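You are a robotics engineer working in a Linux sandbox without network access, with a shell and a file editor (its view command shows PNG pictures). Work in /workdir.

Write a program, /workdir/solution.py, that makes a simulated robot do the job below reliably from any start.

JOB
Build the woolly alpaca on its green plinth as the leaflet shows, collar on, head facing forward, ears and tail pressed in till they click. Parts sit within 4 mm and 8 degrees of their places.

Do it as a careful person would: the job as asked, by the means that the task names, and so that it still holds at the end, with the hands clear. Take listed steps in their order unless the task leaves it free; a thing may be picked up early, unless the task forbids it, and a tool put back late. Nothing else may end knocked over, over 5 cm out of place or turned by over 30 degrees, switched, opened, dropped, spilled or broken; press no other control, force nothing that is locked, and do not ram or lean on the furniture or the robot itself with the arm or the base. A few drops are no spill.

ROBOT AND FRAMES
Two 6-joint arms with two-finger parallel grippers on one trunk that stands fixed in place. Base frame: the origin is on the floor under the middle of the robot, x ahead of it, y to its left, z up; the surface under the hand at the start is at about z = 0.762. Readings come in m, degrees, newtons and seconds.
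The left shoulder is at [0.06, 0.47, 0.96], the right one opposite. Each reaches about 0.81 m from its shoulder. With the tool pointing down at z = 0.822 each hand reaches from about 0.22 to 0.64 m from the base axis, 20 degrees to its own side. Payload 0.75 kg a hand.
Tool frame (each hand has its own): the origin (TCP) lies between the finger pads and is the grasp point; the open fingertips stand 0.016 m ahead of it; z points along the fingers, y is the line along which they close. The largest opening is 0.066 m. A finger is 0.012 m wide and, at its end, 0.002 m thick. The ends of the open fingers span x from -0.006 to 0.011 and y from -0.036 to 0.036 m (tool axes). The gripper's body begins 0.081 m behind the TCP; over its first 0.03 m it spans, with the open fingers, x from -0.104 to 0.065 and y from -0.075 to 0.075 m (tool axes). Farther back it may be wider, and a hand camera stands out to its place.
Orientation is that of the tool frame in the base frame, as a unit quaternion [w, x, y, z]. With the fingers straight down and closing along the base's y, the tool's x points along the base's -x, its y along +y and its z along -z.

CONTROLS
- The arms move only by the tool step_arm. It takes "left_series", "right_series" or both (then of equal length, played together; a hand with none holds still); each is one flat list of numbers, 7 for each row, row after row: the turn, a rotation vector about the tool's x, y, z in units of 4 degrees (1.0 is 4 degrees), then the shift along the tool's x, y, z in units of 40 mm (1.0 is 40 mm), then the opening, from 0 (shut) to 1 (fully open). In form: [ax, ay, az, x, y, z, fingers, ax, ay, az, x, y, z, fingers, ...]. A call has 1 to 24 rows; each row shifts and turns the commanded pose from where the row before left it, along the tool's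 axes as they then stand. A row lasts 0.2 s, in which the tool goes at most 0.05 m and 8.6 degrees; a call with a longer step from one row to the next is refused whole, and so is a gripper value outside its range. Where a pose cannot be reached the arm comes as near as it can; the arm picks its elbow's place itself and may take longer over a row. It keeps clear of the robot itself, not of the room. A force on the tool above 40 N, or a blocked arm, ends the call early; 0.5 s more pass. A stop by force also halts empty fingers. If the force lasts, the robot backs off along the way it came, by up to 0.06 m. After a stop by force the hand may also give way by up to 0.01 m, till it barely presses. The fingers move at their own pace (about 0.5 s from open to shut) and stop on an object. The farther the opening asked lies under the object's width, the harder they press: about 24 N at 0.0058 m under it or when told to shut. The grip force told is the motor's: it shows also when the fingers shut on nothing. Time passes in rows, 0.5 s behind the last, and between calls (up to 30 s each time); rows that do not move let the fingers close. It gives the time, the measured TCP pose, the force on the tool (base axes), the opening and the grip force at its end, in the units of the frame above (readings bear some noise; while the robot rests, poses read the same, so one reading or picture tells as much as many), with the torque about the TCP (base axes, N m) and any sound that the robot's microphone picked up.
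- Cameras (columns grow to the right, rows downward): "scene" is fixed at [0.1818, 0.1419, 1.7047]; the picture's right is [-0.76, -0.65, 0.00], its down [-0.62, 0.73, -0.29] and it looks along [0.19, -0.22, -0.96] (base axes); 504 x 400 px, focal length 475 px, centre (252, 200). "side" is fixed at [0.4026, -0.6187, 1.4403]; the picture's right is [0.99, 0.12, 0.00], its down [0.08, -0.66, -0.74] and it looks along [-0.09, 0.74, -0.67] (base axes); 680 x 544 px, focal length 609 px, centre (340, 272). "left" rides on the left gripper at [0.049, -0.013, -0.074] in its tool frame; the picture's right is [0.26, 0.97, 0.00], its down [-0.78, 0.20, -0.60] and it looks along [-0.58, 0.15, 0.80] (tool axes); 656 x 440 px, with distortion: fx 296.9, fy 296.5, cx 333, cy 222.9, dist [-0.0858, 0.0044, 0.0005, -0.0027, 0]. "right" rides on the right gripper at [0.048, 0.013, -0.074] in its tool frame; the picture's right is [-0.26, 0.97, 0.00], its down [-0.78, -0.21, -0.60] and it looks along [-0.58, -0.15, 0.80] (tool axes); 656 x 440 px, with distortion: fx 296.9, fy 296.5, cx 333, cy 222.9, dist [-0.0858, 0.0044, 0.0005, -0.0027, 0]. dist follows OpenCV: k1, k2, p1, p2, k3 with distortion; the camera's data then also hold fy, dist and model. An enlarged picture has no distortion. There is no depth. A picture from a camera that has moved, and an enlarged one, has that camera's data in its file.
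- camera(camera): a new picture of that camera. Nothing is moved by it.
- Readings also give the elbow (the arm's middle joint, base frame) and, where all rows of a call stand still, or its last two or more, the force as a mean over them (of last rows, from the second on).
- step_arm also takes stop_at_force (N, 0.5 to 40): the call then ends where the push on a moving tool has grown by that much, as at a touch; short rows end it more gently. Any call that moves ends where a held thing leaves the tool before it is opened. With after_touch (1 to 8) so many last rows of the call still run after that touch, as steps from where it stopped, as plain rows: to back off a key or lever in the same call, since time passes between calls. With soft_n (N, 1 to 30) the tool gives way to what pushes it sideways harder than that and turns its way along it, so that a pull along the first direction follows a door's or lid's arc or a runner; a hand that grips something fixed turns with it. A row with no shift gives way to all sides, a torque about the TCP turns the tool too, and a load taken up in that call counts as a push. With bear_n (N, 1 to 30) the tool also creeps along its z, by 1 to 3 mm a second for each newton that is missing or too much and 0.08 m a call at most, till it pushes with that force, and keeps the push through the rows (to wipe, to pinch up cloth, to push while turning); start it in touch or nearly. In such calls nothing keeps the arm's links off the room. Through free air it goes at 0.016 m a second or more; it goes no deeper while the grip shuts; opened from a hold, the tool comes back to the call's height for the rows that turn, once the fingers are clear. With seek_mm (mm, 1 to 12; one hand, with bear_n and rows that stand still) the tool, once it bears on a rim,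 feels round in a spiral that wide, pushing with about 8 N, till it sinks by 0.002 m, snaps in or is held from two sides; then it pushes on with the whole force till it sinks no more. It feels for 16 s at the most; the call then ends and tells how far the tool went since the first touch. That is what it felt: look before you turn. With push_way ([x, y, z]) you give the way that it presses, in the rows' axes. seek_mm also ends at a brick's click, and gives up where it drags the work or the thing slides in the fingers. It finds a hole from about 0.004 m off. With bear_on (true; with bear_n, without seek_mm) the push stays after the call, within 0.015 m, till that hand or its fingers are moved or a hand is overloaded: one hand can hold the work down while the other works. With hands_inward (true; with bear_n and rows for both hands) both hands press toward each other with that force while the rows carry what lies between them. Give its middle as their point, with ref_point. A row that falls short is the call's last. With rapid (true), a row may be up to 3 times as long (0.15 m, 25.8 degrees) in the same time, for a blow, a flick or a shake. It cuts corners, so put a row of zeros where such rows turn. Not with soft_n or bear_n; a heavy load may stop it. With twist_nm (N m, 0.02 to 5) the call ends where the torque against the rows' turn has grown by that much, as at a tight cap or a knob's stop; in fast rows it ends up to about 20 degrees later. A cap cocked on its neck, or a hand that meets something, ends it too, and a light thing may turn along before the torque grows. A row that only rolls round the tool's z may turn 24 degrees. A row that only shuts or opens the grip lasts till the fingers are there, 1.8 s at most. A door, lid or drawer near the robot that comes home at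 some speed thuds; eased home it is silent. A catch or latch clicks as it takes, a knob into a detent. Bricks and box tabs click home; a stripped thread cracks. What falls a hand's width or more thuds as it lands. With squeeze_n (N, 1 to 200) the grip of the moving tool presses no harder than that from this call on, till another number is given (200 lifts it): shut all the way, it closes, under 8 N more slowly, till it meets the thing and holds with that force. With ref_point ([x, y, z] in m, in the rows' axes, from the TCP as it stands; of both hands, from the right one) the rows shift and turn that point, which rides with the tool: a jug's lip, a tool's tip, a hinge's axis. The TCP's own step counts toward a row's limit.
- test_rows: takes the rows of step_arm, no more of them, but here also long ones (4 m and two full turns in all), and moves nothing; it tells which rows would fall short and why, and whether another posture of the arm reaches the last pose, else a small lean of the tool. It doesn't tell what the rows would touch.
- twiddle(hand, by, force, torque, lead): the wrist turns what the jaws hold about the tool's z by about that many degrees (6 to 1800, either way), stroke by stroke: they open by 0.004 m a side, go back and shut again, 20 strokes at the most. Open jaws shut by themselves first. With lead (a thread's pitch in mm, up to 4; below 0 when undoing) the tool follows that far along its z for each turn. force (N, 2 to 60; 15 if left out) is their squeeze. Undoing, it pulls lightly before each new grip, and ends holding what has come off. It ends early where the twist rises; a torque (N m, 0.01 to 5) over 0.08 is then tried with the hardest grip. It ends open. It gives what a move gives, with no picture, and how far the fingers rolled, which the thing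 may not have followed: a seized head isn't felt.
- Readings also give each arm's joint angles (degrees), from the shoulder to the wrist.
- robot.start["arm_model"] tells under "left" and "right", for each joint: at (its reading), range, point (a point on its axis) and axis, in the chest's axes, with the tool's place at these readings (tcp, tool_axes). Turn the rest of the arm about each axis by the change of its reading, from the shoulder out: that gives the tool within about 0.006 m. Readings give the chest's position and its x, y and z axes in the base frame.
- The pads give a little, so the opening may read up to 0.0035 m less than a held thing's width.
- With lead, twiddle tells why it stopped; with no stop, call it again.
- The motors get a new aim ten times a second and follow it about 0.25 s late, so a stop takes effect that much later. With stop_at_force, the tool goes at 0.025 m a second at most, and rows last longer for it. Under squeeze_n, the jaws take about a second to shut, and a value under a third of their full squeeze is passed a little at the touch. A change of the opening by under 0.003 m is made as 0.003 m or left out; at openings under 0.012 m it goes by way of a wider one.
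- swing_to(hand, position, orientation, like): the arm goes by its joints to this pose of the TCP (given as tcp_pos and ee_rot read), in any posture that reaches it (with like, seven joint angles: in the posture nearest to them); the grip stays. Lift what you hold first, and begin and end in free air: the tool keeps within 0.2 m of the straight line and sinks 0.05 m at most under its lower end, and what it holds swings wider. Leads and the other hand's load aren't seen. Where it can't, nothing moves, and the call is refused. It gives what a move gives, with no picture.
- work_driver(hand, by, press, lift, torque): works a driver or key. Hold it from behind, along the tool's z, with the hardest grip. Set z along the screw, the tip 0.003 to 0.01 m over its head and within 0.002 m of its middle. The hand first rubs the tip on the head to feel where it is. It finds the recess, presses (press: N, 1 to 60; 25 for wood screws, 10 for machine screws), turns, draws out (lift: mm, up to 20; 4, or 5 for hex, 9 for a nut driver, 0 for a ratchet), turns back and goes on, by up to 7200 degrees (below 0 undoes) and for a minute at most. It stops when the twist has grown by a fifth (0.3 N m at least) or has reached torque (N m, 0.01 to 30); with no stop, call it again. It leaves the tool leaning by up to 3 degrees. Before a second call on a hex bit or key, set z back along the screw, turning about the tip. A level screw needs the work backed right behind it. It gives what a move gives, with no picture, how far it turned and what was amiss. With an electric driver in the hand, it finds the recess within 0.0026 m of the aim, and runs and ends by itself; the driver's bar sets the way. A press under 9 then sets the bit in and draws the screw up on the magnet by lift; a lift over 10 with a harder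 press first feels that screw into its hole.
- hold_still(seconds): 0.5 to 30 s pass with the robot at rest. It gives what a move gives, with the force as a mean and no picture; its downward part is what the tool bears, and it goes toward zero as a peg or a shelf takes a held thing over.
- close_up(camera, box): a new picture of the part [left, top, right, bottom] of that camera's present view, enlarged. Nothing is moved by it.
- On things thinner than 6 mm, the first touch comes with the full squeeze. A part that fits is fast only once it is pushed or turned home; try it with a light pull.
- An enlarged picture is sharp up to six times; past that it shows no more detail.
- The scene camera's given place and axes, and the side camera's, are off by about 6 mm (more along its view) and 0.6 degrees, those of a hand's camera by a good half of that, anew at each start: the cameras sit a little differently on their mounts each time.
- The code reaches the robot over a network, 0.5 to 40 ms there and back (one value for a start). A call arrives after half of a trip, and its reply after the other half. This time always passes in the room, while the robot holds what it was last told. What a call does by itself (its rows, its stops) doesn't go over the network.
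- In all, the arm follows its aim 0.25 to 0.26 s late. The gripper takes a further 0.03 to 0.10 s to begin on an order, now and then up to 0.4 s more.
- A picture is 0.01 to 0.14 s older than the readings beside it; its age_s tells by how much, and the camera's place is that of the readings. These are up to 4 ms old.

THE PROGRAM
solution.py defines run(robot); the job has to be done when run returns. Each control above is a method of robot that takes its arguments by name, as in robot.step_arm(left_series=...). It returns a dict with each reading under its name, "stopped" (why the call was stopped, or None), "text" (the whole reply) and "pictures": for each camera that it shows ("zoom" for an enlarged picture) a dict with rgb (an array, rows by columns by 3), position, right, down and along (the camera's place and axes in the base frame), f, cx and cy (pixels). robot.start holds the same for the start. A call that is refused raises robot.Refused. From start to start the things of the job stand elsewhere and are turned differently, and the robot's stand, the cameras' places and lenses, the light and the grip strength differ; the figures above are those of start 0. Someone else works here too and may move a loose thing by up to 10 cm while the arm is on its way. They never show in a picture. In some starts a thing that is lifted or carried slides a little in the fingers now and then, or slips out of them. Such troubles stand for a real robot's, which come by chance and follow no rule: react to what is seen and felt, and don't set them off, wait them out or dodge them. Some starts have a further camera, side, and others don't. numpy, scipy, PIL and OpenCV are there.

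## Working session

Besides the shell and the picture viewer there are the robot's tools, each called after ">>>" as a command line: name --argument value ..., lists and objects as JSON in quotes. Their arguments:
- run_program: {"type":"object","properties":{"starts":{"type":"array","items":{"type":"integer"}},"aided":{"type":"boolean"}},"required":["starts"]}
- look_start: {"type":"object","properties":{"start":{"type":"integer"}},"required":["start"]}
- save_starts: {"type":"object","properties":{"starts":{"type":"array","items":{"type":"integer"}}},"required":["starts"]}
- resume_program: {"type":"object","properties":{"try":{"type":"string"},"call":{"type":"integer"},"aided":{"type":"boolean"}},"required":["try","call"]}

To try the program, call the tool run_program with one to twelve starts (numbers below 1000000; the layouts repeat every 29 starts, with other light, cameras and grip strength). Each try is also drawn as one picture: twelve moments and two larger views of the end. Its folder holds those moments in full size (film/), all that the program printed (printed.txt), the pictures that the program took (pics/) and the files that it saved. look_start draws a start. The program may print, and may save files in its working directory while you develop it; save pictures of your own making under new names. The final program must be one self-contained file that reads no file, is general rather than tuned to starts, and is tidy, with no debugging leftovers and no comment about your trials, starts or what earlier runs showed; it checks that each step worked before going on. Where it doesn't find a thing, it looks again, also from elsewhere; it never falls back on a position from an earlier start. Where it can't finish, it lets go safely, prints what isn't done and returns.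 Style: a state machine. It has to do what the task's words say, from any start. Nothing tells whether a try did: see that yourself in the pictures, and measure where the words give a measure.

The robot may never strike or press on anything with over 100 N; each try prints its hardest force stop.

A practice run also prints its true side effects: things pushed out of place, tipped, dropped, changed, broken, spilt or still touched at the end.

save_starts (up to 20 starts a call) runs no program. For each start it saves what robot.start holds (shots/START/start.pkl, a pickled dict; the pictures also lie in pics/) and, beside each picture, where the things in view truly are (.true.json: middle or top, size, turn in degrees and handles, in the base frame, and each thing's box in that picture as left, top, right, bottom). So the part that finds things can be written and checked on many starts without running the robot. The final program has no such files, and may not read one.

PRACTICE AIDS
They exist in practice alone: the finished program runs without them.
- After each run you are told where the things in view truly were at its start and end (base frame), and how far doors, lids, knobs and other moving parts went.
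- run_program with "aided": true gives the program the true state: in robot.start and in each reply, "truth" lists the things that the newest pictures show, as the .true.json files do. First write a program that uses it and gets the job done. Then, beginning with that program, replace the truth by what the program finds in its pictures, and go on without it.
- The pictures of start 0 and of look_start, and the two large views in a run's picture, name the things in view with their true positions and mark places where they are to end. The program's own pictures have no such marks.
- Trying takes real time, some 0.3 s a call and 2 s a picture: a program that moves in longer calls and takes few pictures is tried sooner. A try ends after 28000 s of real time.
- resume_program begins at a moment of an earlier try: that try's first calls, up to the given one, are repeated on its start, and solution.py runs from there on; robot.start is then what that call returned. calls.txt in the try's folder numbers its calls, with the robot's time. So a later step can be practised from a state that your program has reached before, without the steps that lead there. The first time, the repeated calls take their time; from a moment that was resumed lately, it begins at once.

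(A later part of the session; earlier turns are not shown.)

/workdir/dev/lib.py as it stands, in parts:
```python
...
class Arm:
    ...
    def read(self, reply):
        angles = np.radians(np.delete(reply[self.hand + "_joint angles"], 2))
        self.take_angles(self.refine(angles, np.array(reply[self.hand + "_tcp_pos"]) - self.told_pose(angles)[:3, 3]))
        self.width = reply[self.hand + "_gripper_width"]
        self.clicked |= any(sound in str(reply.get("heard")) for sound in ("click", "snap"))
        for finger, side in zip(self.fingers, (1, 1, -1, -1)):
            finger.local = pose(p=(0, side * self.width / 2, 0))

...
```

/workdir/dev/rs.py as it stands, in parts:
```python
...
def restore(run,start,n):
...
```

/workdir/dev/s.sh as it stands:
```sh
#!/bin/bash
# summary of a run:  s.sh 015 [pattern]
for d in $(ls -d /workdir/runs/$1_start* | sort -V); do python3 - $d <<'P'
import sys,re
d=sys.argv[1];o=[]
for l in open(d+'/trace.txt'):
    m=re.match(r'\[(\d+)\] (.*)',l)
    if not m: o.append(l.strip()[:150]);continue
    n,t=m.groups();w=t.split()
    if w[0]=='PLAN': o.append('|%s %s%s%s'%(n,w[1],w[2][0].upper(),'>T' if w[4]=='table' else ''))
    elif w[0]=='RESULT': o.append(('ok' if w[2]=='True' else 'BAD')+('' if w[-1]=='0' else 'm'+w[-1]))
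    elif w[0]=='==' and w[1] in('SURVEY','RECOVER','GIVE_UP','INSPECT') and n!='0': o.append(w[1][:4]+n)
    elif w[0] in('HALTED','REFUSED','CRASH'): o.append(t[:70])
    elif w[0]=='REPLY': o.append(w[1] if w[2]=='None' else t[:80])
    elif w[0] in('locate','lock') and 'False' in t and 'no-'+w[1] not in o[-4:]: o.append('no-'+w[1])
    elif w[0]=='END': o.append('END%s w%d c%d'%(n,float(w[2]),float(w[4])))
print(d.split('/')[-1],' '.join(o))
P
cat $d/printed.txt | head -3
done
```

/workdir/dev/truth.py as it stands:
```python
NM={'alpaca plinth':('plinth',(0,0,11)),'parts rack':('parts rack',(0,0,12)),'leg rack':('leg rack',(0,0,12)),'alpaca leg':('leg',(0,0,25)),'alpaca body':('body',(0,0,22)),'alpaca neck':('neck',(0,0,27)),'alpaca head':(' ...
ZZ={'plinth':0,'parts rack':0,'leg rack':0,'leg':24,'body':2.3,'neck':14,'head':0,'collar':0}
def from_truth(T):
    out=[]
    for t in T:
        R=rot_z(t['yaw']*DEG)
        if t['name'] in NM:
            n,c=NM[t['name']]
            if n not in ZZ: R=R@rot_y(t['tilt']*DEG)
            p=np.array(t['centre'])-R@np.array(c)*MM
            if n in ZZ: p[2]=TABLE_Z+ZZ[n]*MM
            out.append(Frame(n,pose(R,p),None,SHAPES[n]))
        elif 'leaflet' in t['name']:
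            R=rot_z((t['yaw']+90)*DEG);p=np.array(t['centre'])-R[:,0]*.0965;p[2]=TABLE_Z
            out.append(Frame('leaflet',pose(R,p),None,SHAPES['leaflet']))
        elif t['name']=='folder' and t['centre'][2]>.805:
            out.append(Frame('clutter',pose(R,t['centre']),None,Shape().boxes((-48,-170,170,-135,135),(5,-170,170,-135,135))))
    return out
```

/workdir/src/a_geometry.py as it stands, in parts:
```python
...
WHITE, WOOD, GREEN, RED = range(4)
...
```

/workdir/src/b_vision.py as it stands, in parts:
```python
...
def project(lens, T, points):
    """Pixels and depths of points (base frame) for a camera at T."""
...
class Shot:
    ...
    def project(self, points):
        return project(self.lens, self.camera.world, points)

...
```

>>> run_program --starts '[100,101,102,103,104,105,106,107]' --aided false

```text
start 100: the program ran to its end; ended at 759 s after 637 calls; force stops 0; side effects: none; picture: runs/022_start100/film.png
truly, at the start (base frame, m): alpaca plinth middle [0.435, -0.02, 0.773], turned -90.0 degrees; alpaca leg middle [0.46, 0.194, 0.811], turned -71.0 degrees; alpaca leg middle [0.511, 0.212, 0.811], turned -71.0 degrees; alpaca leg middle [0.476, 0.149, 0.811], turned -71.0 degrees; alpaca leg middle [0.527, 0.167, 0.811], turned -71.0 degrees; alpaca body middle [0.539, -0.105, 0.786], turned 99.0 degrees; alpaca neck middle [0.316, -0.014, 0.803], turned -107.0 degrees; beaded collar middle [0.338, -0.077, 0.767], turned -34.0 degrees; alpaca head middle [0.261, -0.184, 0.778], turned -176.0 degrees; alpaca ear middle [0.537, -0.203, 0.768], turned 32.0 degrees; alpaca ear middle [0.43, -0.133, 0.768], turned 138.0 degrees; pompom tail middle [0.431, 0.086, 0.771], turned -3.0 degrees; parts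 rack middle [0.415, -0.2, 0.774], turned -90.0 degrees; leg rack middle [0.494, 0.18, 0.774], turned -71.0 degrees; woolly alpaca leaflet middle [0.7, -0.017, 0.895], turned -87.0 degrees; folder middle [0.345, 0.479, 0.81], turned -88.0 degrees
truly, at the end (base frame, m): alpaca plinth middle [0.436, -0.021, 0.773], turned -90.0 degrees; alpaca leg middle [0.449, 0.019, 0.809], turned 148.0 degrees; alpaca leg middle [0.423, 0.019, 0.809], turned -90.0 degrees; alpaca leg middle [0.448, -0.061, 0.809], turned -178.0 degrees; alpaca leg middle [0.422, -0.061, 0.809], turned -45.0 degrees; alpaca body middle [0.435, -0.021, 0.86], turned 90.0 degrees; alpaca neck middle [0.435, 0.019, 0.91], turned 180.0 degrees; beaded collar middle [0.435, 0.019, 0.887], turned -33.0 degrees; alpaca head middle [0.435, 0.031, 0.954], turned 90.0 degrees; alpaca ear middle [0.426, 0.016, 0.98], turned -162.0 degrees; alpaca ear middle [0.445, 0.016, 0.98], turned 147.0 degrees; pompom tail middle [0.435, -0.067, 0.89], turned 144.0 degrees; folder middle [0.345, 0.479, 0.81], turned -88.0 degrees; folder middle [0.345, 0.483, 0.8], turned -93.0 degrees; folder middle [0.345, 0.501, 0.79], turned -85.0 degrees; folder middle [0.345, 0.491, 0.778], turned -92.0 degrees

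start 101: the program ran to its end; ended at 569 s after 144 calls; force stops 0; side effects: none; picture: runs/022_start101/film.png
truly, at the start (base frame, m): alpaca plinth middle [0.507, 0.04, 0.773], turned -87.0 degrees; alpaca leg middle [0.357, 0.288, 0.811], turned -89.0 degrees; alpaca leg middle [0.411, 0.289, 0.811], turned -89.0 degrees; alpaca leg middle [0.358, 0.24, 0.811], turned -89.0 degrees; alpaca leg middle [0.412, 0.241, 0.811], turned -89.0 degrees; alpaca body middle [0.276, 0.147, 0.786], turned -86.0 degrees; alpaca neck middle [0.269, 0.029, 0.803], turned 83.0 degrees; beaded collar middle [0.335, 0.029, 0.767], turned -114.0 degrees; alpaca head middle [0.579, -0.131, 0.778], turned -25.0 degrees; alpaca ear middle [0.28, -0.077, 0.768], turned -65.0 degrees; alpaca ear middle [0.372, -0.048, 0.768], turned 78.0 degrees; pompom tail middle [0.341, -0.092, 0.771], turned -37.0 degrees; parts rack middle [0.415, -0.1, 0.774], turned -90.0 degrees; leg rack middle [0.385, 0.265, 0.774], turned -89.0 degrees; folder middle [0.345, 0.579, 0.81], turned -88.0 degrees; folder middle [0.345, 0.583, 0.8], turned -93.0 degrees
truly, at the end (base frame, m): alpaca plinth middle [0.507, 0.04, 0.773], turned -87.0 degrees; alpaca leg middle [0.357, 0.288, 0.811], turned -89.0 degrees; alpaca leg middle [0.411, 0.289, 0.811], turned -89.0 degrees; alpaca leg middle [0.358, 0.24, 0.811], turned -89.0 degrees; alpaca leg middle [0.412, 0.241, 0.811], turned -89.0 degrees; alpaca body middle [0.276, 0.147, 0.786], turned -86.0 degrees; alpaca neck middle [0.269, 0.029, 0.803], turned 83.0 degrees; beaded collar middle [0.335, 0.029, 0.767], turned -114.0 degrees; alpaca head middle [0.579, -0.131, 0.778], turned -25.0 degrees; alpaca ear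 middle [0.28, -0.077, 0.768], turned -65.0 degrees; alpaca ear middle [0.372, -0.048, 0.768], turned 78.0 degrees; pompom tail middle [0.341, -0.092, 0.771], turned -37.0 degrees; folder middle [0.345, 0.579, 0.81], turned -88.0 degrees; folder middle [0.345, 0.583, 0.8], turned -93.0 degrees; folder middle [0.345, 0.601, 0.79], turned -85.0 degrees; folder middle [0.345, 0.591, 0.778], turned -92.0 degrees
Not done: leg, body, tail, neck, collar, head, ear

start 102: the program ran to its end; ended at 689 s after 558 calls; force stops 0; side effects: none; picture: runs/022_start102/film.png
truly, at the start (base frame, m): alpaca plinth middle [0.387, 0.01, 0.773], turned 5.0 degrees; alpaca leg middle [0.455, 0.232, 0.811], turned -67.0 degrees; alpaca leg middle [0.504, 0.254, 0.811], turned -67.0 degrees; alpaca leg middle [0.473, 0.188, 0.811], turned -67.0 degrees; alpaca leg middle [0.523, 0.209, 0.811], turned -67.0 degrees; alpaca body middle [0.323, 0.257, 0.786], turned -89.0 degrees; alpaca neck middle [0.491, -0.127, 0.803], turned -100.0 degrees; beaded collar middle [0.533, -0.051, 0.767], turned -103.0 degrees; alpaca head middle [0.259, 0.004, 0.778], turned -114.0 degrees; alpaca ear middle [0.32, -0.131, 0.768], turned 130.0 degrees; alpaca ear middle [0.344, 0.132, 0.768], turned -49.0 degrees; pompom tail middle [0.545, 0.035, 0.771], turned 6.0 degrees; parts rack middle [0.415, -0.1, 0.774], turned -90.0 degrees; leg rack middle [0.489, 0.221, 0.774], turned -67.0 degrees; woolly alpaca leaflet middle [0.701, 0.064, 0.895], turned -89.0 degrees
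truly, at the end (base frame, m): alpaca plinth middle [0.388, 0.011, 0.773], turned 5.0 degrees; alpaca leg middle [0.349, -0.006, 0.809], turned -71.0 degrees; alpaca leg middle [0.426, 0.027, 0.809], turned 35.0 degrees; alpaca leg middle [0.347, 0.02, 0.809], turned -87.0 degrees; alpaca leg middle [0.429, 0.001, 0.809], turned -70.0 degrees; alpaca body middle [0.388, 0.011, 0.86], turned -175.0 degrees; alpaca neck middle [0.348, 0.008, 0.91], turned 5.0 degrees; beaded collar middle [0.348, 0.009, 0.887], turned -101.0 degrees; alpaca head middle [0.511, 0.053, 0.778], turned 138.0 degrees; alpaca ear middle [0.32, -0.131, 0.768], turned 130.0 degrees; alpaca ear middle [0.344, 0.132, 0.768], turned -49.0 degrees; pompom tail middle [0.433, 0.015, 0.89], turned 51.0 degrees; folder middle [0.345, 0.579, 0.81], turned -88.0 degrees; folder middle [0.345, 0.583, 0.8], turned -93.0 degrees; folder middle [0.345, 0.601, 0.79], turned -85.0 degrees; folder middle [0.345, 0.595, 0.766], turned -87.0 degrees
Not done: head, ear

start 103: the program ran to its end; ended at 764 s after 593 calls; force stops 0; side effects: none; picture: runs/022_start103/film.png
truly, at the start (base frame, m): alpaca plinth middle [0.435, -0.02, 0.773], turned -90.0 degrees; alpaca leg middle [0.385, 0.234, 0.811], turned -91.0 degrees; alpaca leg middle [0.439, 0.232, 0.811], turned -91.0 degrees; alpaca leg middle [0.384, 0.186, 0.811], turned -91.0 degrees; alpaca leg middle [0.438, 0.185, 0.811], turned -91.0 degrees; alpaca body middle [0.285, 0.043, 0.786], turned 3.0 degrees; alpaca neck middle [0.489, -0.211, 0.803], turned 159.0 degrees; beaded collar middle [0.447, 0.105, 0.767], turned -107.0 degrees; alpaca head middle [0.521, 0.0, 0.778], turned -90.0 degrees; alpaca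 ear middle [0.324, -0.19, 0.768], turned 155.0 degrees; alpaca ear middle [0.275, -0.151, 0.768], turned -18.0 degrees; pompom tail middle [0.294, -0.037, 0.771], turned -23.0 degrees; leg rack middle [0.411, 0.209, 0.774], turned -91.0 degrees; parts rack middle [0.415, -0.2, 0.774], turned -90.0 degrees; woolly alpaca leaflet middle [0.705, -0.061, 0.895], turned -92.0 degrees; folder middle [0.345, 0.479, 0.81], turned -88.0 degrees
truly, at the end (base frame, m): alpaca plinth middle [0.435, -0.02, 0.773], turned -89.0 degrees; alpaca leg middle [0.421, 0.02, 0.809], turned 137.0 degrees; alpaca leg middle [0.447, 0.02, 0.809], turned 123.0 degrees; alpaca leg middle [0.448, -0.059, 0.809], turned 121.0 degrees; alpaca leg middle [0.422, -0.06, 0.809], turned 137.0 degrees; alpaca body middle [0.435, -0.02, 0.86], turned 91.0 degrees; alpaca neck middle [0.434, 0.02, 0.91], turned -89.0 degrees; beaded collar middle [0.435, 0.02, 0.887], turned -107.0 degrees; alpaca head middle [0.434, 0.032, 0.954], turned 91.0 degrees; alpaca ear middle [0.425, 0.017, 0.98], turned -138.0 degrees; alpaca ear middle [0.444, 0.017, 0.98], turned -121.0 degrees; pompom tail middle [0.435, -0.066, 0.89], turned -143.0 degrees; folder middle [0.345, 0.479, 0.81], turned -88.0 degrees; folder middle [0.345, 0.483, 0.8], turned -93.0 degrees; folder middle [0.345, 0.501, 0.79], turned -85.0 degrees; folder middle [0.345, 0.491, 0.778], turned -92.0 degrees

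start 104: the program ran to its end; ended at 774 s after 664 calls; force stops 0; side effects: none; picture: runs/022_start104/film.png
truly, at the start (base frame, m): alpaca plinth middle [0.496, -0.054, 0.773], turned 16.0 degrees; alpaca leg middle [0.471, 0.223, 0.811], turned -111.0 degrees; alpaca leg middle [0.522, 0.204, 0.811], turned -111.0 degrees; alpaca leg middle [0.454, 0.178, 0.811], turned -111.0 degrees; alpaca leg middle [0.504, 0.159, 0.811], turned -111.0 degrees; alpaca body middle [0.323, 0.049, 0.786], turned -110.0 degrees; alpaca neck middle [0.298, -0.201, 0.803], turned 55.0 degrees; beaded collar middle [0.507, -0.195, 0.767], turned 105.0 degrees; alpaca head middle [0.496, 0.046, 0.778], turned -2.0 degrees; alpaca ear middle [0.241, -0.013, 0.768], turned -98.0 degrees; alpaca ear middle [0.291, -0.147, 0.768], turned -162.0 degrees; pompom tail middle [0.433, -0.218, 0.79], turned 20.0 degrees; parts rack middle [0.406, -0.239, 0.774], turned -91.0 degrees; leg rack middle [0.488, 0.191, 0.774], turned -111.0 degrees
truly, at the end (base frame, m): alpaca plinth middle [0.498, -0.055, 0.773], turned 15.0 degrees; alpaca leg middle [0.463, -0.078, 0.809], turned 104.0 degrees; alpaca leg middle [0.533, -0.032, 0.809], turned 135.0 degrees; alpaca leg middle [0.54, -0.057, 0.809], turned 137.0 degrees; alpaca leg middle [0.456, -0.053, 0.809], turned 152.0 degrees; alpaca body middle [0.498, -0.055, 0.86], turned -165.0 degrees; alpaca neck middle [0.459, -0.066, 0.91], turned -165.0 degrees; beaded collar middle [0.459, -0.066, 0.887], turned 106.0 degrees; alpaca head middle [0.448, -0.069, 0.954], turned -165.0 degrees; alpaca ear middle [0.46, -0.056, 0.98], turned 143.0 degrees; alpaca ear middle [0.464, -0.074, 0.98], turned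 -131.0 degrees; pompom tail middle [0.542, -0.043, 0.89], turned -50.0 degrees; folder middle [0.345, 0.479, 0.81], turned -88.0 degrees; folder middle [0.345, 0.483, 0.8], turned -93.0 degrees; folder middle [0.345, 0.501, 0.79], turned -85.0 degrees; folder middle [0.345, 0.491, 0.778], turned -92.0 degrees

start 105: the program ran to its end; ended at 881 s after 710 calls; force stops 0; side effects: none; picture: runs/022_start105/film.png
truly, at the start (base frame, m): alpaca plinth middle [0.422, 0.013, 0.773], turned -80.0 degrees; alpaca leg middle [0.465, 0.181, 0.811], turned -87.0 degrees; alpaca leg middle [0.519, 0.183, 0.811], turned -87.0 degrees; alpaca leg middle [0.467, 0.133, 0.811], turned -87.0 degrees; alpaca leg middle [0.521, 0.135, 0.811], turned -87.0 degrees; alpaca body middle [0.37, 0.187, 0.786], turned -80.0 degrees; alpaca neck middle [0.346, -0.116, 0.803], turned -177.0 degrees; beaded collar middle [0.519, 0.003, 0.767], turned 166.0 degrees; alpaca head middle [0.254, 0.009, 0.778], turned -9.0 degrees; alpaca ear middle [0.327, -0.019, 0.768], turned 24.0 degrees; alpaca ear middle [0.337, -0.231, 0.768], turned 111.0 degrees; pompom tail middle [0.269, -0.212, 0.771], turned 169.0 degrees; parts rack middle [0.415, -0.2, 0.774], turned -90.0 degrees; leg rack middle [0.493, 0.158, 0.774], turned -87.0 degrees; woolly alpaca leaflet middle [0.71, 0.045, 0.895], turned -76.0 degrees; folder middle [0.345, 0.479, 0.81], turned -88.0 degrees
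truly, at the end (base frame, m): alpaca plinth middle [0.423, 0.014, 0.773], turned -80.0 degrees; alpaca leg middle [0.403, 0.051, 0.809], turned 99.0 degrees; alpaca leg middle [0.443, -0.024, 0.809], turned -126.0 degrees; alpaca leg middle [0.429, 0.055, 0.809], turned -76.0 degrees; alpaca leg middle [0.417, -0.028, 0.809], turned -98.0 degrees; alpaca body middle [0.423, 0.014, 0.86], turned 100.0 degrees; alpaca neck middle [0.416, 0.053, 0.91], turned -170.0 degrees; beaded collar middle [0.416, 0.053, 0.887], turned -154.0 degrees; alpaca head middle [0.414, 0.065, 0.954], turned 101.0 degrees; alpaca ear middle [0.426, 0.052, 0.98], turned 177.0 degrees; alpaca ear middle [0.407, 0.048, 0.98], turned -172.0 degrees; pompom tail middle [0.431, -0.032, 0.89], turned -122.0 degrees; folder middle [0.345, 0.479, 0.81], turned -88.0 degrees; folder middle [0.345, 0.483, 0.8], turned -93.0 degrees; folder middle [0.345, 0.501, 0.79], turned -85.0 degrees; folder middle [0.345, 0.491, 0.778], turned -92.0 degrees

start 106: the program ran to its end; ended at 612 s after 522 calls; force stops 0; side effects: none; picture: runs/022_start106/film.png
truly, at the start (base frame, m): alpaca plinth middle [0.456, 0.014, 0.773], turned 78.0 degrees; alpaca leg middle [0.364, 0.208, 0.811], turned -67.0 degrees; alpaca leg middle [0.413, 0.229, 0.811], turned -67.0 degrees; alpaca leg middle [0.382, 0.164, 0.811], turned -67.0 degrees; alpaca leg middle [0.432, 0.185, 0.811], turned -67.0 degrees; alpaca body middle [0.299, 0.055, 0.786], turned -169.0 degrees; alpaca neck middle [0.247, -0.026, 0.803], turned -88.0 degrees; beaded collar middle [0.294, -0.202, 0.767], turned -53.0 degrees; alpaca head middle [0.312, -0.12, 0.778], turned -79.0 degrees; alpaca ear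 middle [0.489, -0.138, 0.768], turned 74.0 degrees; alpaca ear middle [0.503, -0.188, 0.768], turned -83.0 degrees; pompom tail middle [0.528, -0.237, 0.771], turned -14.0 degrees; parts rack middle [0.415, -0.2, 0.774], turned -90.0 degrees; leg rack middle [0.398, 0.196, 0.774], turned -67.0 degrees; woolly alpaca leaflet middle [0.681, -0.026, 0.895], turned -84.0 degrees; folder middle [0.345, 0.479, 0.81], turned -88.0 degrees
truly, at the end (base frame, m): alpaca plinth middle [0.455, 0.014, 0.773], turned 78.0 degrees; alpaca leg middle [0.476, 0.051, 0.809], turned 153.0 degrees; alpaca leg middle [0.451, 0.056, 0.809], turned 139.0 degrees; alpaca leg middle [0.46, -0.028, 0.809], turned 138.0 degrees; alpaca leg middle [0.435, -0.022, 0.809], turned 154.0 degrees; alpaca body middle [0.456, 0.014, 0.86], turned 79.0 degrees; alpaca neck middle [0.463, 0.053, 0.91], turned 169.0 degrees; beaded collar middle [0.464, 0.053, 0.887], turned 173.0 degrees; alpaca head middle [0.466, 0.065, 0.954], turned 79.0 degrees; alpaca ear middle [0.453, 0.052, 0.98], turned -156.0 degrees; alpaca ear middle [0.472, 0.048, 0.98], turned -143.0 degrees; pompom tail middle [0.447, -0.031, 0.89], turned -115.0 degrees; folder middle [0.345, 0.479, 0.81], turned -88.0 degrees; folder middle [0.345, 0.483, 0.8], turned -93.0 degrees; folder middle [0.345, 0.501, 0.79], turned -85.0 degrees; folder middle [0.345, 0.491, 0.778], turned -92.0 degrees

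start 107: the program ran to its end; ended at 1019 s after 808 calls; force stops 0; side effects: none; picture: runs/022_start107/film.png
truly, at the start (base frame, m): alpaca plinth middle [0.465, 0.048, 0.773], turned -90.0 degrees; alpaca leg middle [0.506, 0.218, 0.811], turned -72.0 degrees; alpaca leg middle [0.557, 0.235, 0.811], turned -72.0 degrees; alpaca leg middle [0.52, 0.173, 0.811], turned -72.0 degrees; alpaca leg middle [0.572, 0.189, 0.811], turned -72.0 degrees; alpaca body middle [0.389, 0.232, 0.786], turned -61.0 degrees; alpaca neck middle [0.575, -0.179, 0.803], turned 131.0 degrees; beaded collar middle [0.351, -0.128, 0.767], turned -177.0 degrees; alpaca head middle [0.39, -0.039, 0.778], turned -90.0 degrees; alpaca ear middle [0.383, -0.188, 0.768], turned -125.0 degrees; alpaca ear middle [0.466, -0.07, 0.768], turned 166.0 degrees; pompom tail middle [0.588, -0.117, 0.771], turned 30.0 degrees; parts rack middle [0.476, -0.125, 0.774], turned -90.0 degrees; leg rack middle [0.539, 0.204, 0.774], turned -72.0 degrees
truly, at the end (base frame, m): alpaca plinth middle [0.464, 0.048, 0.773], turned -90.0 degrees; alpaca leg middle [0.451, 0.088, 0.809], turned -92.0 degrees; alpaca leg middle [0.477, 0.088, 0.809], turned -58.0 degrees; alpaca leg middle [0.451, 0.008, 0.809], turned -44.0 degrees; alpaca leg middle [0.477, 0.008, 0.809], turned -58.0 degrees; alpaca body middle [0.464, 0.048, 0.86], turned 90.0 degrees; alpaca neck middle [0.464, 0.088, 0.91], turned 90.0 degrees; beaded collar middle [0.464, 0.088, 0.887], turned -161.0 degrees; alpaca head middle [0.463, 0.1, 0.954], turned 90.0 degrees; alpaca ear middle [0.473, 0.085, 0.98], turned -121.0 degrees; alpaca ear middle [0.466, -0.07, 0.768], turned 166.0 degrees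; pompom tail middle [0.464, 0.002, 0.89], turned 146.0 degrees; folder middle [0.395, 0.529, 0.81], turned -88.0 degrees; folder middle [0.395, 0.533, 0.8], turned -93.0 degrees; folder middle [0.395, 0.551, 0.79], turned -85.0 degrees; folder middle [0.395, 0.541, 0.778], turned -92.0 degrees
Not done: ear
```

```bash
cd /workdir && bash dev/s.sh 022; head -70 runs/022_start101/trace.txt | cut -c1-200
```

```text
022_start100 |46 earR>T |79 legL ok |129 legL ok |178 legL ok |220 legL ok |277 bodyR ok |316 tailL snap ok |371 neckL ok |414 collarL ok |464 headR ok |500 earL snap ok |553 earR HALTED out of reach RECO569 SURV573 snap ok INSP630 END637 w1505 c241
022_start101 no-body no-collar no-False SURV47 SURV62 SURV76 SURV90 SURV104 SURV118 SURV132 GIVE144 END144 w1684 c867
Not done: leg, body, tail, neck, collar, head, ear
022_start102 |43 headL>T |70 legL ok |108 legL ok |151 legL ok |188 legL ok |229 bodyL ok |274 tailL HALTED out of reach RECO289 SURV292 snap ok |341 neckR ok |387 collarR ok |432 headL SURV434 SURV449 SURV464 SURV480 SURV496 SURV512 SURV528 SURV544 GIVE558 END558 w1415 c302
Not done: head, ear
022_start103 |43 headR>T |75 legL ok |112 legL ok |160 legL ok |203 legL ok |254 bodyR SURV257 |271 bodyL ok |306 tailR snap ok |353 neckR ok |401 collarL ok |450 headL ok |494 earR snap ok |541 earR snap ok INSP587 END593 w1476 c241
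022_start104 |41 legL ok |80 legL ok |123 legL ok |164 legL ok |211 bodyR ok |247 tailR RECO252 SURV255 |270 tailR SURV273 no-tail |290 tailR |296 tailR |326 tailL SURV329 |343 tailL snap ok |391 neckR ok |433 collarR ok |473 headL>T |510 headR ok |549 earR snap ok |595 earL snap ok INSP656 END664 w1385 c188
022_start105 |43 collarR>T SURV77 |91 legL ok |133 legL ok |182 legL ok |228 legL ok |276 bodyL ok |312 tailR snap okm1 |376 neckL ok |426 collarL ok |471 headL ok |508 earR BAD |579 earL snap ok |607 earL |648 earR snap ok INSP703 END710 w1714 c285
022_start106 |40 legL ok |80 legL ok |124 legL ok |165 legL ok |207 bodyL ok |243 tailR snap ok |291 neckR ok |333 collarR ok |378 headR ok |414 earR snap ok |462 earR snap ok INSP515 END522 w1172 c149
022_start107 no-ear |67 legL ok |113 legL ok |158 legL ok |204 legL ok |249 bodyL ok |287 tailR snap ok |342 neckR ok |386 collarL ok |439 headR>T |471 headL ok |507 earR snap REPLY None stopped in row 2 (right hand): the held thing left the tool; the comm HALTED stopped in row 2 (right hand): the held thing left the tool; th RECO557 SURV564 no-ear |584 earL BAD |613 earL BAD |642 earL BAD |673 earL ok SURV704 SURV720 SURV735 SURV750 SURV765 SURV780 SURV795 GIVE808 END808 w1805 c322
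Not done: ear
[0] == SURVEY
[13] study [13]  0.0s
[13] locate plinth 1 0.56 True [720. -24. 762.] tilt 0
[13] locate body 1 0.66 False [ 0.  0. 31.] tilt 0
[13] locate body 4 0.66 True [305. 137. 795.] tilt 0
[13] locate leg rack 1 0.71 True [405. 253. 762.] tilt 0
[13] locate parts rack 1 0.85 True [ 435. -110.  762.] tilt 0
[13] locate head 1 0.88 True [ 593. -139.  781.] tilt 0
[13] locate leaflet 1 0.98 True [667.  94. 762.] tilt 0
[13] locate collar 1 0.00 False [0. 0. 8.] tilt 0
[13] locate neck 1 0.91 True [284.  21. 812.] tilt 0
[13] locate tail 3 0.73 True [352. -97. 774.] tilt 69
[13] locate ear 3 0.78 True [297. -89. 768.] tilt 90
[13] locate ear 3 0.64 True [392. -57. 768.] tilt 90
[13] study [13] *plinth=0.75 *body=0.80 *leg rack=0.85 *parts rack=0.87 *head=0.85 *neck=0.89 *tail=0.71 *ear=0.73 *ear=0.70 [-2.   0.5 -0.1 -0.3 -0.1  0.1] [-1.9  0.4  0.   0.   0.1 -1. ] 0.9s
[13] locate collar 1 0.00 False [0. 0. 8.] tilt 0
[14] travel left [44. 24. 66.  5. 79. -4.] err [-0.   0.5 -0.3 -0.   0.4 -0.1] 0.1s
[15] lock True [-0.4 -0.6 -0.8 -1.  -0.  -1.5]
[16] travel left [ 55.  48.  32. -14.  99. -44.] err [-0.1 -0.8  1.7  0.1 -0.8  0.1] 0.0s
[17] lock False [-0.4 -0.6 -0.8 -1.  -0.  -1.5]
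[18] travel left [ 33.  16. 103.  29.  40. -74.] err [ 0.2  0.1 -0.1 -0.6  0.1  0.6] 0.0s
[19] lock True [ 0.3 -0.9 -1.  -3.8 -1.2 -0.3]
[20] travel left [ 43.  16. 101.  16.  37.  25.] err [-0.2 -0.  -0.1  0.2 -0.  -0. ] 0.0s
[21] lock True [-0.8 -0.6 -0.5 -2.9 -1.  -1.8]
[22] travel left [36. 38. 53. 26. 82. 61.] err [-0.  -0.4  0.8  0.  -0.6 -0.3] 0.0s
[23] lock False [-0.8 -0.6 -0.5 -2.9 -1.  -1.8]
[24] travel left [43. 49. 36. 10. 93.  7.] err [-0.   0.4 -0.8  0.2  0.6  0.3] 0.0s
[25] lock True [ 0.4  0.2 -0.7 -3.1 -2.  -0.5]
[26] travel left [ 46.  12.  91.  -1.  58. -52.] err [ 0.  -0.1  0.2 -0.3 -0.3  0.1] 0.0s
[27] lock True [ 0.6  0.2 -0.6 -3.1 -2.2 -0.5]
[28] travel left [37. 11. 95. 27. 54. 36.] err [ 0.1 -0.   0.  -0.  -0.3  0. ] 0.0s
[29] lock True [ 0.8  0.  -0.4 -3.2 -2.5 -0.2]
[31] travel right [48. 35. 47.  5. 86. -3.] err [ 0.1  0.2  0.4 -0.2 -0.3  0.1] 0.0s
[32] lock True [-0.6 -0.2 -0.2  1.1  0.3 -0.8]
[33] travel right [ 60.  18. 100. -21.  30.  65.] err [-0.2 -0.1 -0.1  0.6  0.2 -0.8] 0.0s
[34] lock True [-0.6 -0.3 -0.2  1.1  0.4 -0.8]
[35] travel right [ 50.  26.  81.  -1.  49. -39.] err [-0.  -0.   0.2 -0.3 -0.1  0.5] 0.0s
[36] lock True [-0.8 -0.2 -0.2  1.3  0.1 -1. ]
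[37] travel right [48. 16. 89. 13. 48. 43.] err [-0.1  0.1 -0.1  0.4 -0.2 -0.4] 0.0s
[38] lock True [-0.8 -0.2 -0.3  1.3  0.2 -1.1]
[39] travel right [ 56.  24.  72. -13.  65. -48.] err [-0.   0.1 -0.3 -0.1  0.4  0.2] 0.0s
[40] lock True [-0.8 -0.2 -0.4  1.3  0.2 -1.1]
[42] travel right [ 27.  42.  70.  41.  54. -74.] err [ 0.1  0.3 -0.5 -0.1 -0.1  0.1] 0.1s
[43] study [43]  0.1s
[43] socket collar False
[43] locate collar 1 0.00 False [0. 0. 8.] tilt 0
[44] travel right [ 45.  21. 107.  51.  46. -94.] err [-0.2  0.5 -0.   0.4 -0.1 -0.8] 0.0s
[45] study [45]  0.1s
[45] socket collar False
[45] locate collar 1 0.95 True [343.  30. 770.] tilt 0
[45] == CHOOSE
[45] == FORESEE
[45] == CHOOSE
[45] == EXAMINE
[46] travel left [ 21. -23. 158.  53.  15. -56.] err [-0.2 -0.1  0.2  1.2  0.3 -1.3] 0.0s
[47] study [47] plinth=0.39 *leg rack=0.83 *leg=0.90 [-2.8 -0.4  0.   0.  -0.  -0. ] [-2.8 -0.5  0.4 -0.3 -0.7 -0. ] 0.1s
[47] == CHOOSE
[47] == SURVEY
[60] study [60] *plinth=0.77 *body=0.78 *leg rack=0.86 *parts rack=0.87 *head=0.89 *collar=0.89 *neck=0.91 *tail=0.75 *ear=0.72 *ear=0.68 [-0.5 -0.5  0.   0.   0.  -0. ] [-0.5 -0.5  0.  -0.  -0.   0. 
[60] == CHOOSE
[60] == EXAMINE
[61] travel left [ 19. -14. 150.  56.  13. -58.] err [-0.2  0.5 -0.2  0.5 -0.1 -0.6] 0.0s
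[62] study [62] plinth=0.36 *leg rack=0.80 *leg=0.87 [-0.1  0.1  0.  -0.  -0.  -0. ] [-0.1  0.   0.3 -0.4 -0.4 -0. ] 0.2s
[62] == CHOOSE
[62] == SURVEY
[74] study [74] *plinth=0.78 *body=0.78 *leg rack=0.87 *parts rack=0.87 *head=0.90 *collar=0.89 *neck=0.90 *tail=0.74 *ear=0.72 *ear=0.64 [-0.1 -0.   0.   0.  -0.  -0. ] [ 0. -0.  0.  0. -0.  0.] 1.0s
[74] == CHOOSE
[74] == EXAMINE
[75] travel left [ 28. -18. 153.  56.  14. -59.] err [ 0.4  0.2 -0.1  0.1 -0.1 -0.3] 0.0s
[76] study [76] *leg rack=0.89 *leg=0.89 [-0.3 -0.2  0.  -0.1 -0.   0. ] [-0.2 -0.3  0.5 -1.1 -1.3  0.3] 0.1s
```

View /workdir/runs/022_start101/film.png

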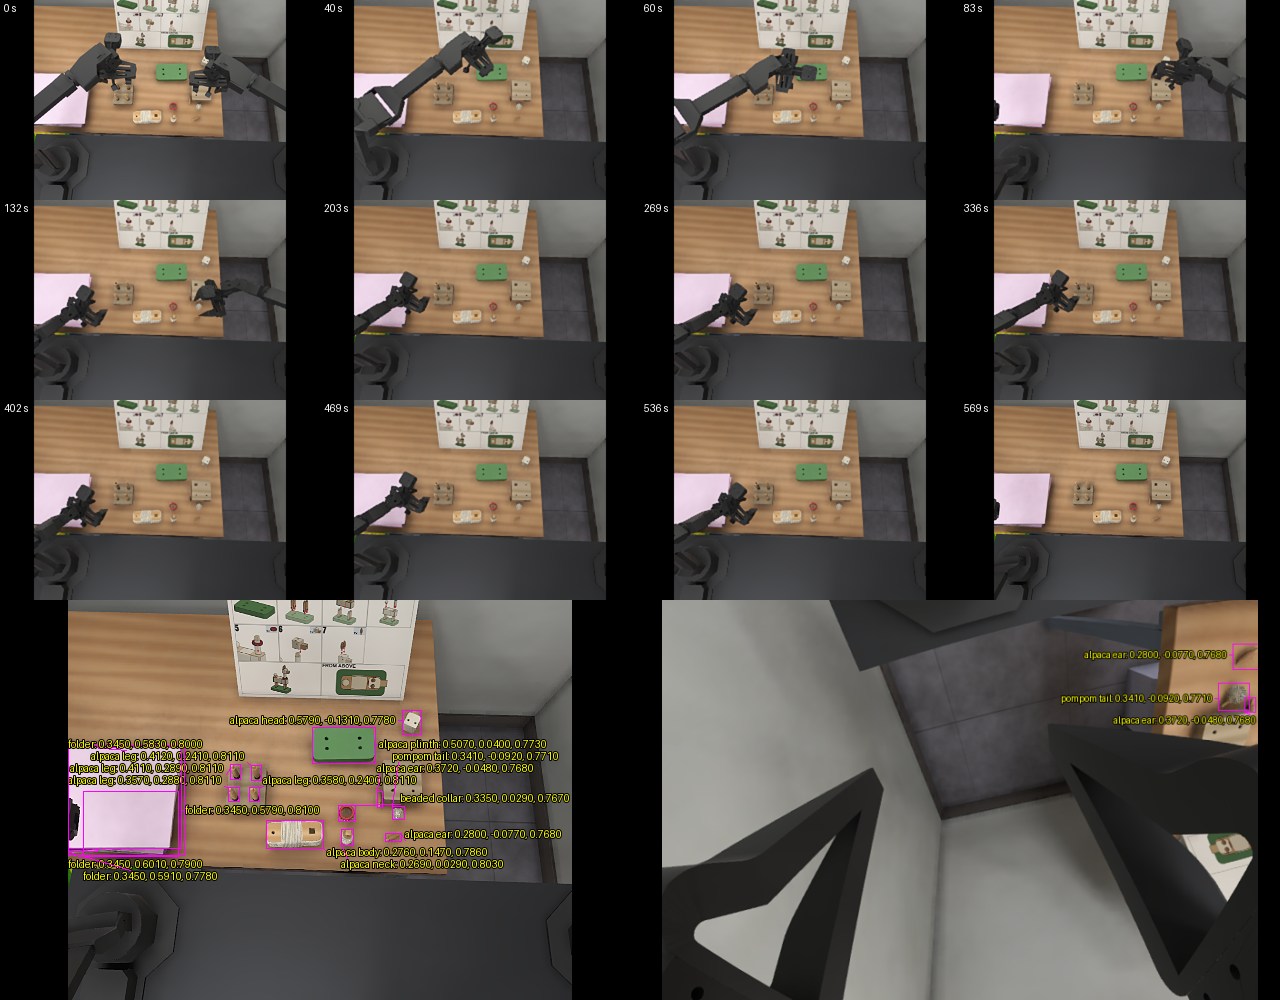

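```bash
cd /workdir && sed -n 1,125p src/b_vision.py; cat dev/rs.py; cat dev/sh.py
```

```text
# ----------------------------------------------------------------------------------------------
# Fitting shapes to pictures
# ----------------------------------------------------------------------------------------------

Samples = namedtuple("Samples", "points tangents cues tolerances")
SHAPE_ERROR = spread(0.12, 0.2)


def project(lens, T, points):
    """Pixels and depths of points (base frame) for a camera at T."""
    local = (np.reshape(points, (-1, 3)) - T[:3, 3]) @ T[:3, :3]
    flat = local[:, :2] / np.maximum(local[:, 2:], 1e-3)
    if "dist" in lens:
        k1, k2, p1, p2 = lens["dist"][:4]
        x, y = flat.T
        r2 = np.minimum(x * x + y * y, 3.0)
        gain = 1 + k1 * r2 + k2 * r2 * r2
        flat = np.c_[x * gain + 2 * p1 * x * y + p2 * (r2 + 2 * x * x),
                     y * gain + 2 * p2 * x * y + p1 * (r2 + 2 * y * y)]
    return flat * (lens["f"], lens.get("fy", lens["f"])) + (lens["cx"] - 0.5, lens["cy"] - 0.5), local[:, 2]


def edge_field(colours):
    """For each pixel, how much of an edge it is (0 to 200), and in which of 16 directions."""
    dx, dy = (cv2.Sobel(colours, cv2.CV_32F, *order, scale=0.125) for order in ((1, 0), (0, 1)))
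    xx, xy, yy, total = (cv2.transform(v, np.ones((1, 3), np.float32)) for v in (dx * dx, dx * dy, dy * dy, colours))
    size, angle = cv2.cartToPolar(xx - yy, 2 * xy)
    size, level = np.sqrt(size), cv2.blur(total, (7, 7)) / 1.73 + 40
    strength = np.clip(((size - 0.6 * cv2.blur(size, (9, 9))) / level - 0.003) / 0.012, 0, 1)
    return np.array([strength * 200, angle * (8 / math.pi) % 16], np.uint8)


class Shot:
    """One picture, with the frame of the camera that took it."""

    def __init__(self, picture, camera):
        self.camera, self.rgb = camera, np.ascontiguousarray(picture["rgb"])
        self.lens, self.focal = {k: v for k, v in picture.items() if k != "rgb"}, picture["f"]
        self.size = np.array(self.rgb.shape[1::-1])
        self.smooth = cv2.GaussianBlur(self.rgb.astype(np.float32), (0, 0), 0.9)

    def project(self, points):
        return project(self.lens, self.camera.world, points)

    def shows(self, points, margin=3):
        pixels, depth = self.project(points)
        return (depth > 0.02) & (pixels > margin).all(1) & (pixels < self.size - 1 - margin).all(1)

    def colours(self, pixels):
        grid = np.asarray(pixels, np.float32)
        return cv2.remap(self.smooth, grid, None, cv2.INTER_LINEAR, borderMode=cv2.BORDER_REPLICATE)

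    @cached_property
    def edge_maps(self):
        """At half size, how plainly an edge runs in each of eight directions."""
        bands = [edge_field(self.smooth[max(top - 8, 0):top + 208])[:, 8 * (top > 0):][:, :200]
                 for top in range(0, self.size[1], 200)]
        (strength, sector), maps = np.concatenate(bands, axis=1), []
        for k in range(8):
            gain = np.zeros(256, np.uint8)
            gain[(2 * k + np.arange(-2, 2)) % 16] = 170, 255, 255, 170
            found = cv2.dilate(cv2.multiply(strength, cv2.LUT(sector, gain), scale=1 / 255), np.ones((3, 3)))
            maps.append(cv2.GaussianBlur(cv2.resize(found, None, fx=0.5, fy=0.5, interpolation=cv2.INTER_AREA),
                                         (0, 0), 0.7))
        clutter = (np.sum(maps, axis=0, dtype=np.uint16) // 12).astype(np.uint8)
        return np.array([cv2.subtract(found, clutter) for found in maps])

    @cached_property
    def tint_maps(self):
        """At half size, where the picture is white, wooden, green and red. The wood tells the colour cast."""
        logs = np.log(cv2.resize(self.smooth, None, fx=0.5, fy=0.5, interpolation=cv2.INTER_AREA) + 4)
        level, red, blue = logs[..., 1], logs[..., 0] - logs[..., 1], logs[..., 2] - logs[..., 1]
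        wood = (red > 0.06) & (red < 0.45) & (blue - red < -0.35)
        if wood.mean() > 0.05:
            red, blue = red + 0.21 - np.median(red[wood]), blue - 0.33 - np.median(blue[wood])
        bright = level > (np.median(level[wood]) if wood.any() else 4.8) - 0.25
        return 200 * np.array([(np.abs(red) < 0.25) & (blue - red > -0.25) & bright,
                               (red > 0.05) & (red < 0.5) & (blue - red < -0.38),
                               (red < -0.2) & (blue < -0.15), red > 0.6], np.uint8)

    def on_level(self, pixels, z):
        """The points at height z that an undistorted picture shows at the pixels."""
        C = self.camera.world
        flat = (np.reshape(pixels, (-1, 2)) + 0.5 - (self.lens["cx"], self.lens["cy"])) / self.focal
        rays = np.c_[flat, np.ones(len(flat))] @ C[:3, :3].T
        return C[:3, 3] + rays * ((z - C[2, 3]) / np.minimum(rays[:, 2:], -0.05))

    def normals(self, points, tangents):
        """Pixels of edge points, their depths, and the edges' normals in the picture."""
        pixels, depth = self.project(points)
        along = self.project(points + 1e-4 * tangents)[0] - pixels
        along /= np.maximum(np.linalg.norm(along, axis=1, keepdims=True), 1e-12)
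        return pixels, depth, np.c_[-along[:, 1], along[:, 0]]


def edge_samples(shot, thing, solids, spacing=5.0, most=220, margin=3):
    """Points on the thing's edges that the shot should show, in the thing's own frame.

    Vague edges get fewer. The tangents run so that the normal in the picture points out of the outline."""
    T, eye = thing.world, shot.camera.world[:3, 3]
    edges = thing.shape.edges
    to_eye = apply(inverse(T), eye) - edges[:, :3]
    to_eye /= np.linalg.norm(to_eye, axis=1, keepdims=True)
    first, second = (np.einsum("ij,ij->i", to_eye, edges[:, k:k + 3]) for k in (6, 9))
    rim = (first > 0) != (second > 0)
    seen = rim | ((edges[:, 12] > 0) & (np.minimum(first, second) > 0.12))
    edges, flip = edges[seen], (rim & (first > 0))[seen]
    span = edges[:, 3:6] - edges[:, :3]
    depth = max(norm(eye - T[:3, 3]), 0.04)
    lengths = np.linalg.norm(np.cross(span, to_eye[seen]), axis=1) * shot.focal / depth
    lengths *= np.minimum(0.45 * MM / edges[:, 14], 1)
    ends = np.cumsum(lengths)
    if not len(ends):
        return Samples(np.zeros((0, 3)), np.zeros((0, 3)), np.zeros(0, int), np.zeros(0))
    step = max(min(spacing, 1.1 * MM * shot.focal / depth), ends[-1] / (2 * most))
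    marks = np.arange(step / 2, ends[-1], step)
    k = np.searchsorted(ends, marks)
    points = edges[k, 3:6] - span[k] * ((ends[k] - marks) / lengths[k])[:, None]
    tangents = span[k] / np.linalg.norm(span[k], axis=1, keepdims=True) * np.where(flip[k], -1, 1)[:, None]
    keep = np.nonzero(shot.shows(apply(T, points), margin))[0]
    sunken = (edges[k[keep], 12] == 2) * np.sign(edges[k[keep], 8])
    lifted = apply(T, points[keep] + np.outer(sunken, UP) * 1.2 * MM)
    keep = keep[~solids.hide(lifted, eye)]
exec(open('/workdir/dev/meas.py').read());exec(open('/workdir/dev/truth.py').read());import time
U=np.repeat([MM,DEG],3)
class R0:
    Refused=Exception
    def __init__(s,n): s.start=pickle.load(open(f'/workdir/shots/{n%29}/start.pkl','rb'))
def restore(run,start,n):
    d=pickle.load(open(f'/workdir/runs/{run:03d}_start{start}/ov/{n:04d}.pkl','rb'));job=Job(R0(start));w=job.place
    F={}
    for i,t in zip(d['kit'],w.kit): F[i]=t
    for a,arm in zip(d['arms'],w.arms):
        for k in ('tool','camera','linkage','shoulder'): F[a[k]]=getattr(arm,k)
    F[d['overhead']]=w.overhead
    w.belief.slots={};w.belief.covariance=d['cov'].copy()
    for i,(name,par,local,reading,errors,slot) in enumerate(d['frames']):
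        if i not in F: continue
        f=F[i];f.local=local;f.parent=F.get(par) if par is not None else None
        if reading is not None: f.reading,f.errors=reading,errors
        if slot is not None: w.belief.slots[f]=slot
    for a,arm in zip(d['arms'],w.arms):
        arm.set_angles(arm.angles);arm.width=arm.opening=a['width'];arm.held=F.get(a['held'])
        for finger,side in zip(arm.fingers,(1,1,-1,-1)): finger.local=pose(p=(0,side*arm.width/2,0))
    w.lost={F[i] for i in d['lost']};w.calibrated=set(w.arms)
    for k,c in enumerate(d['clutter']):
        s=Shape();s.pieces.append(convex_piece(c.reshape(-1,3)));w.clutter.append(Frame('clutter' if k<len(d['clutter'])-4 else 'unseen',shape=s))
    shots=[Shot(dict(l,rgb=cv2.imdecode(j,1)[:,:,::-1]),F[c]) for l,c,j in d['shots']]
    for t in w.kit:
        if t.parent is not None and t.parent.name not in('tool','leg rack'):
            name,base,holes=[s for s in STEPS if s[0]==t.name][0]
            job.seated[t]=min(seats_on(name,t.parent,holes),key=lambda s:norm((s.local-t.local).ravel()*np.tile([1,1,1,100],4)))
    job.truth=d['truth']
    return job,w,shots,[F[i] for i in d['targets']]
def ov(w,shot,sc=1,crop=False): return overlay(shot,[t for t in w.things if len(t.shape.edges)],w.blockers(),sc,crop)
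def snaps(run,start): return [int(f[-8:-4]) for f in sorted(glob.glob(f'/workdir/runs/{run:03d}_start{start}/ov/*.pkl'))]
import sys,glob,cv2,numpy as np,os
def sheet(ims,cols,w=500,h=400,out='/workdir/m.png',labels=None):
    T=[]
    for k,i in enumerate(ims):
        s=min(w/i.shape[1],h/i.shape[0]);i=cv2.resize(i,None,fx=s,fy=s,interpolation=cv2.INTER_AREA if s<1 else cv2.INTER_CUBIC)[:h,:w]
        t=np.zeros((h,w,3),np.uint8);t[:i.shape[0],:i.shape[1]]=i
        if labels: cv2.putText(t,str(labels[k]),(3,13),0,0.5,(0,255,255),1,cv2.LINE_AA)
        T.append(t)
    while len(T)%cols:T.append(T[0]*0)
    cv2.imwrite(out,np.vstack([np.hstack(T[r:r+cols]) for r in range(0,len(T),cols)]))
# usage: sh.py 014_start4:375,376 014_start19:...
ims=[];L=[]
if os.path.exists("/workdir/m.png"): os.remove("/workdir/m.png")
for a in sys.argv[1:]:
    d,ns=a.split(':');r,s=d.split('_')
    for n in ns.split(','):
        ims.append(cv2.imread(f'/workdir/runs/{int(r):03d}_start{s}/ov/{int(n):04d}.jpg'));L.append(s+':'+n)
c=1 if len(ims)==1 else 2 if len(ims)<=4 else 3
w={1:1100,2:656,3:500}[c]
sheet(ims,c,w,int(w*.68),labels=L)
```

```bash
cd /workdir && cat > dev/tint.py <<'E'
import sys
exec(open('/workdir/dev/rs.py').read())
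r,s,n=map(int,sys.argv[1:4])
job,w,shots,t=restore(r,s,n);sh=shots[0]
im=cv2.resize(sh.rgb[:,:,::-1],None,fx=.5,fy=.5,interpolation=cv2.INTER_AREA)
T=sh.tint_maps>0
o=np.zeros_like(im);o[T[WHITE]]=(255,255,255);o[T[WOOD]]=(60,120,170);o[T[GREEN]]=(0,255,0);o[T[RED]]=(0,0,255)
cv2.imwrite('/workdir/m.png',cv2.resize(np.hstack([im,o]),None,fx=.75,fy=.75,interpolation=cv2.INTER_AREA))
logs=np.log(cv2.resize(sh.smooth,None,fx=.5,fy=.5,interpolation=cv2.INTER_AREA)+4)
level, red, blue = logs[..., 1], logs[..., 0] - logs[..., 1], logs[..., 2] - logs[..., 1]
wood = (red > 0.06) & (red < 0.45) & (blue - red < -0.35)
print(wood.mean(),np.median(red[wood]),np.median(blue[wood]),np.median(level[wood]))
for p in sys.argv[4:]:
    P=np.array([float(v) for v in p.split(',')]);x,y=(sh.project(P)[0][0]/2).astype(int);print(p,x,y,level[y,x],red[y,x],blue[y,x])
E
python3 dev/tint.py 22 101 13 0.507,0.04,0.784 0.35,0.029,0.773 0.32,0.029,0.773 0.335,0.044,0.773 0.45,0.15,0.762
```

```text
0.07978670634920634 0.14040256 -0.307698 5.392069
0.507,0.04,0.784 545 283 5.5501466 -0.2019043 -0.26358986
0.35,0.029,0.773 552 410 5.1217337 0.36178207 -0.15275192
0.32,0.029,0.773 552 435 5.127948 0.420866 0.026180267
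0.335,0.044,0.773 539 422 5.4631658 0.039120674 -0.22236729
0.45,0.15,0.762 452 331 5.551266 0.0011210442 -0.12311077
```

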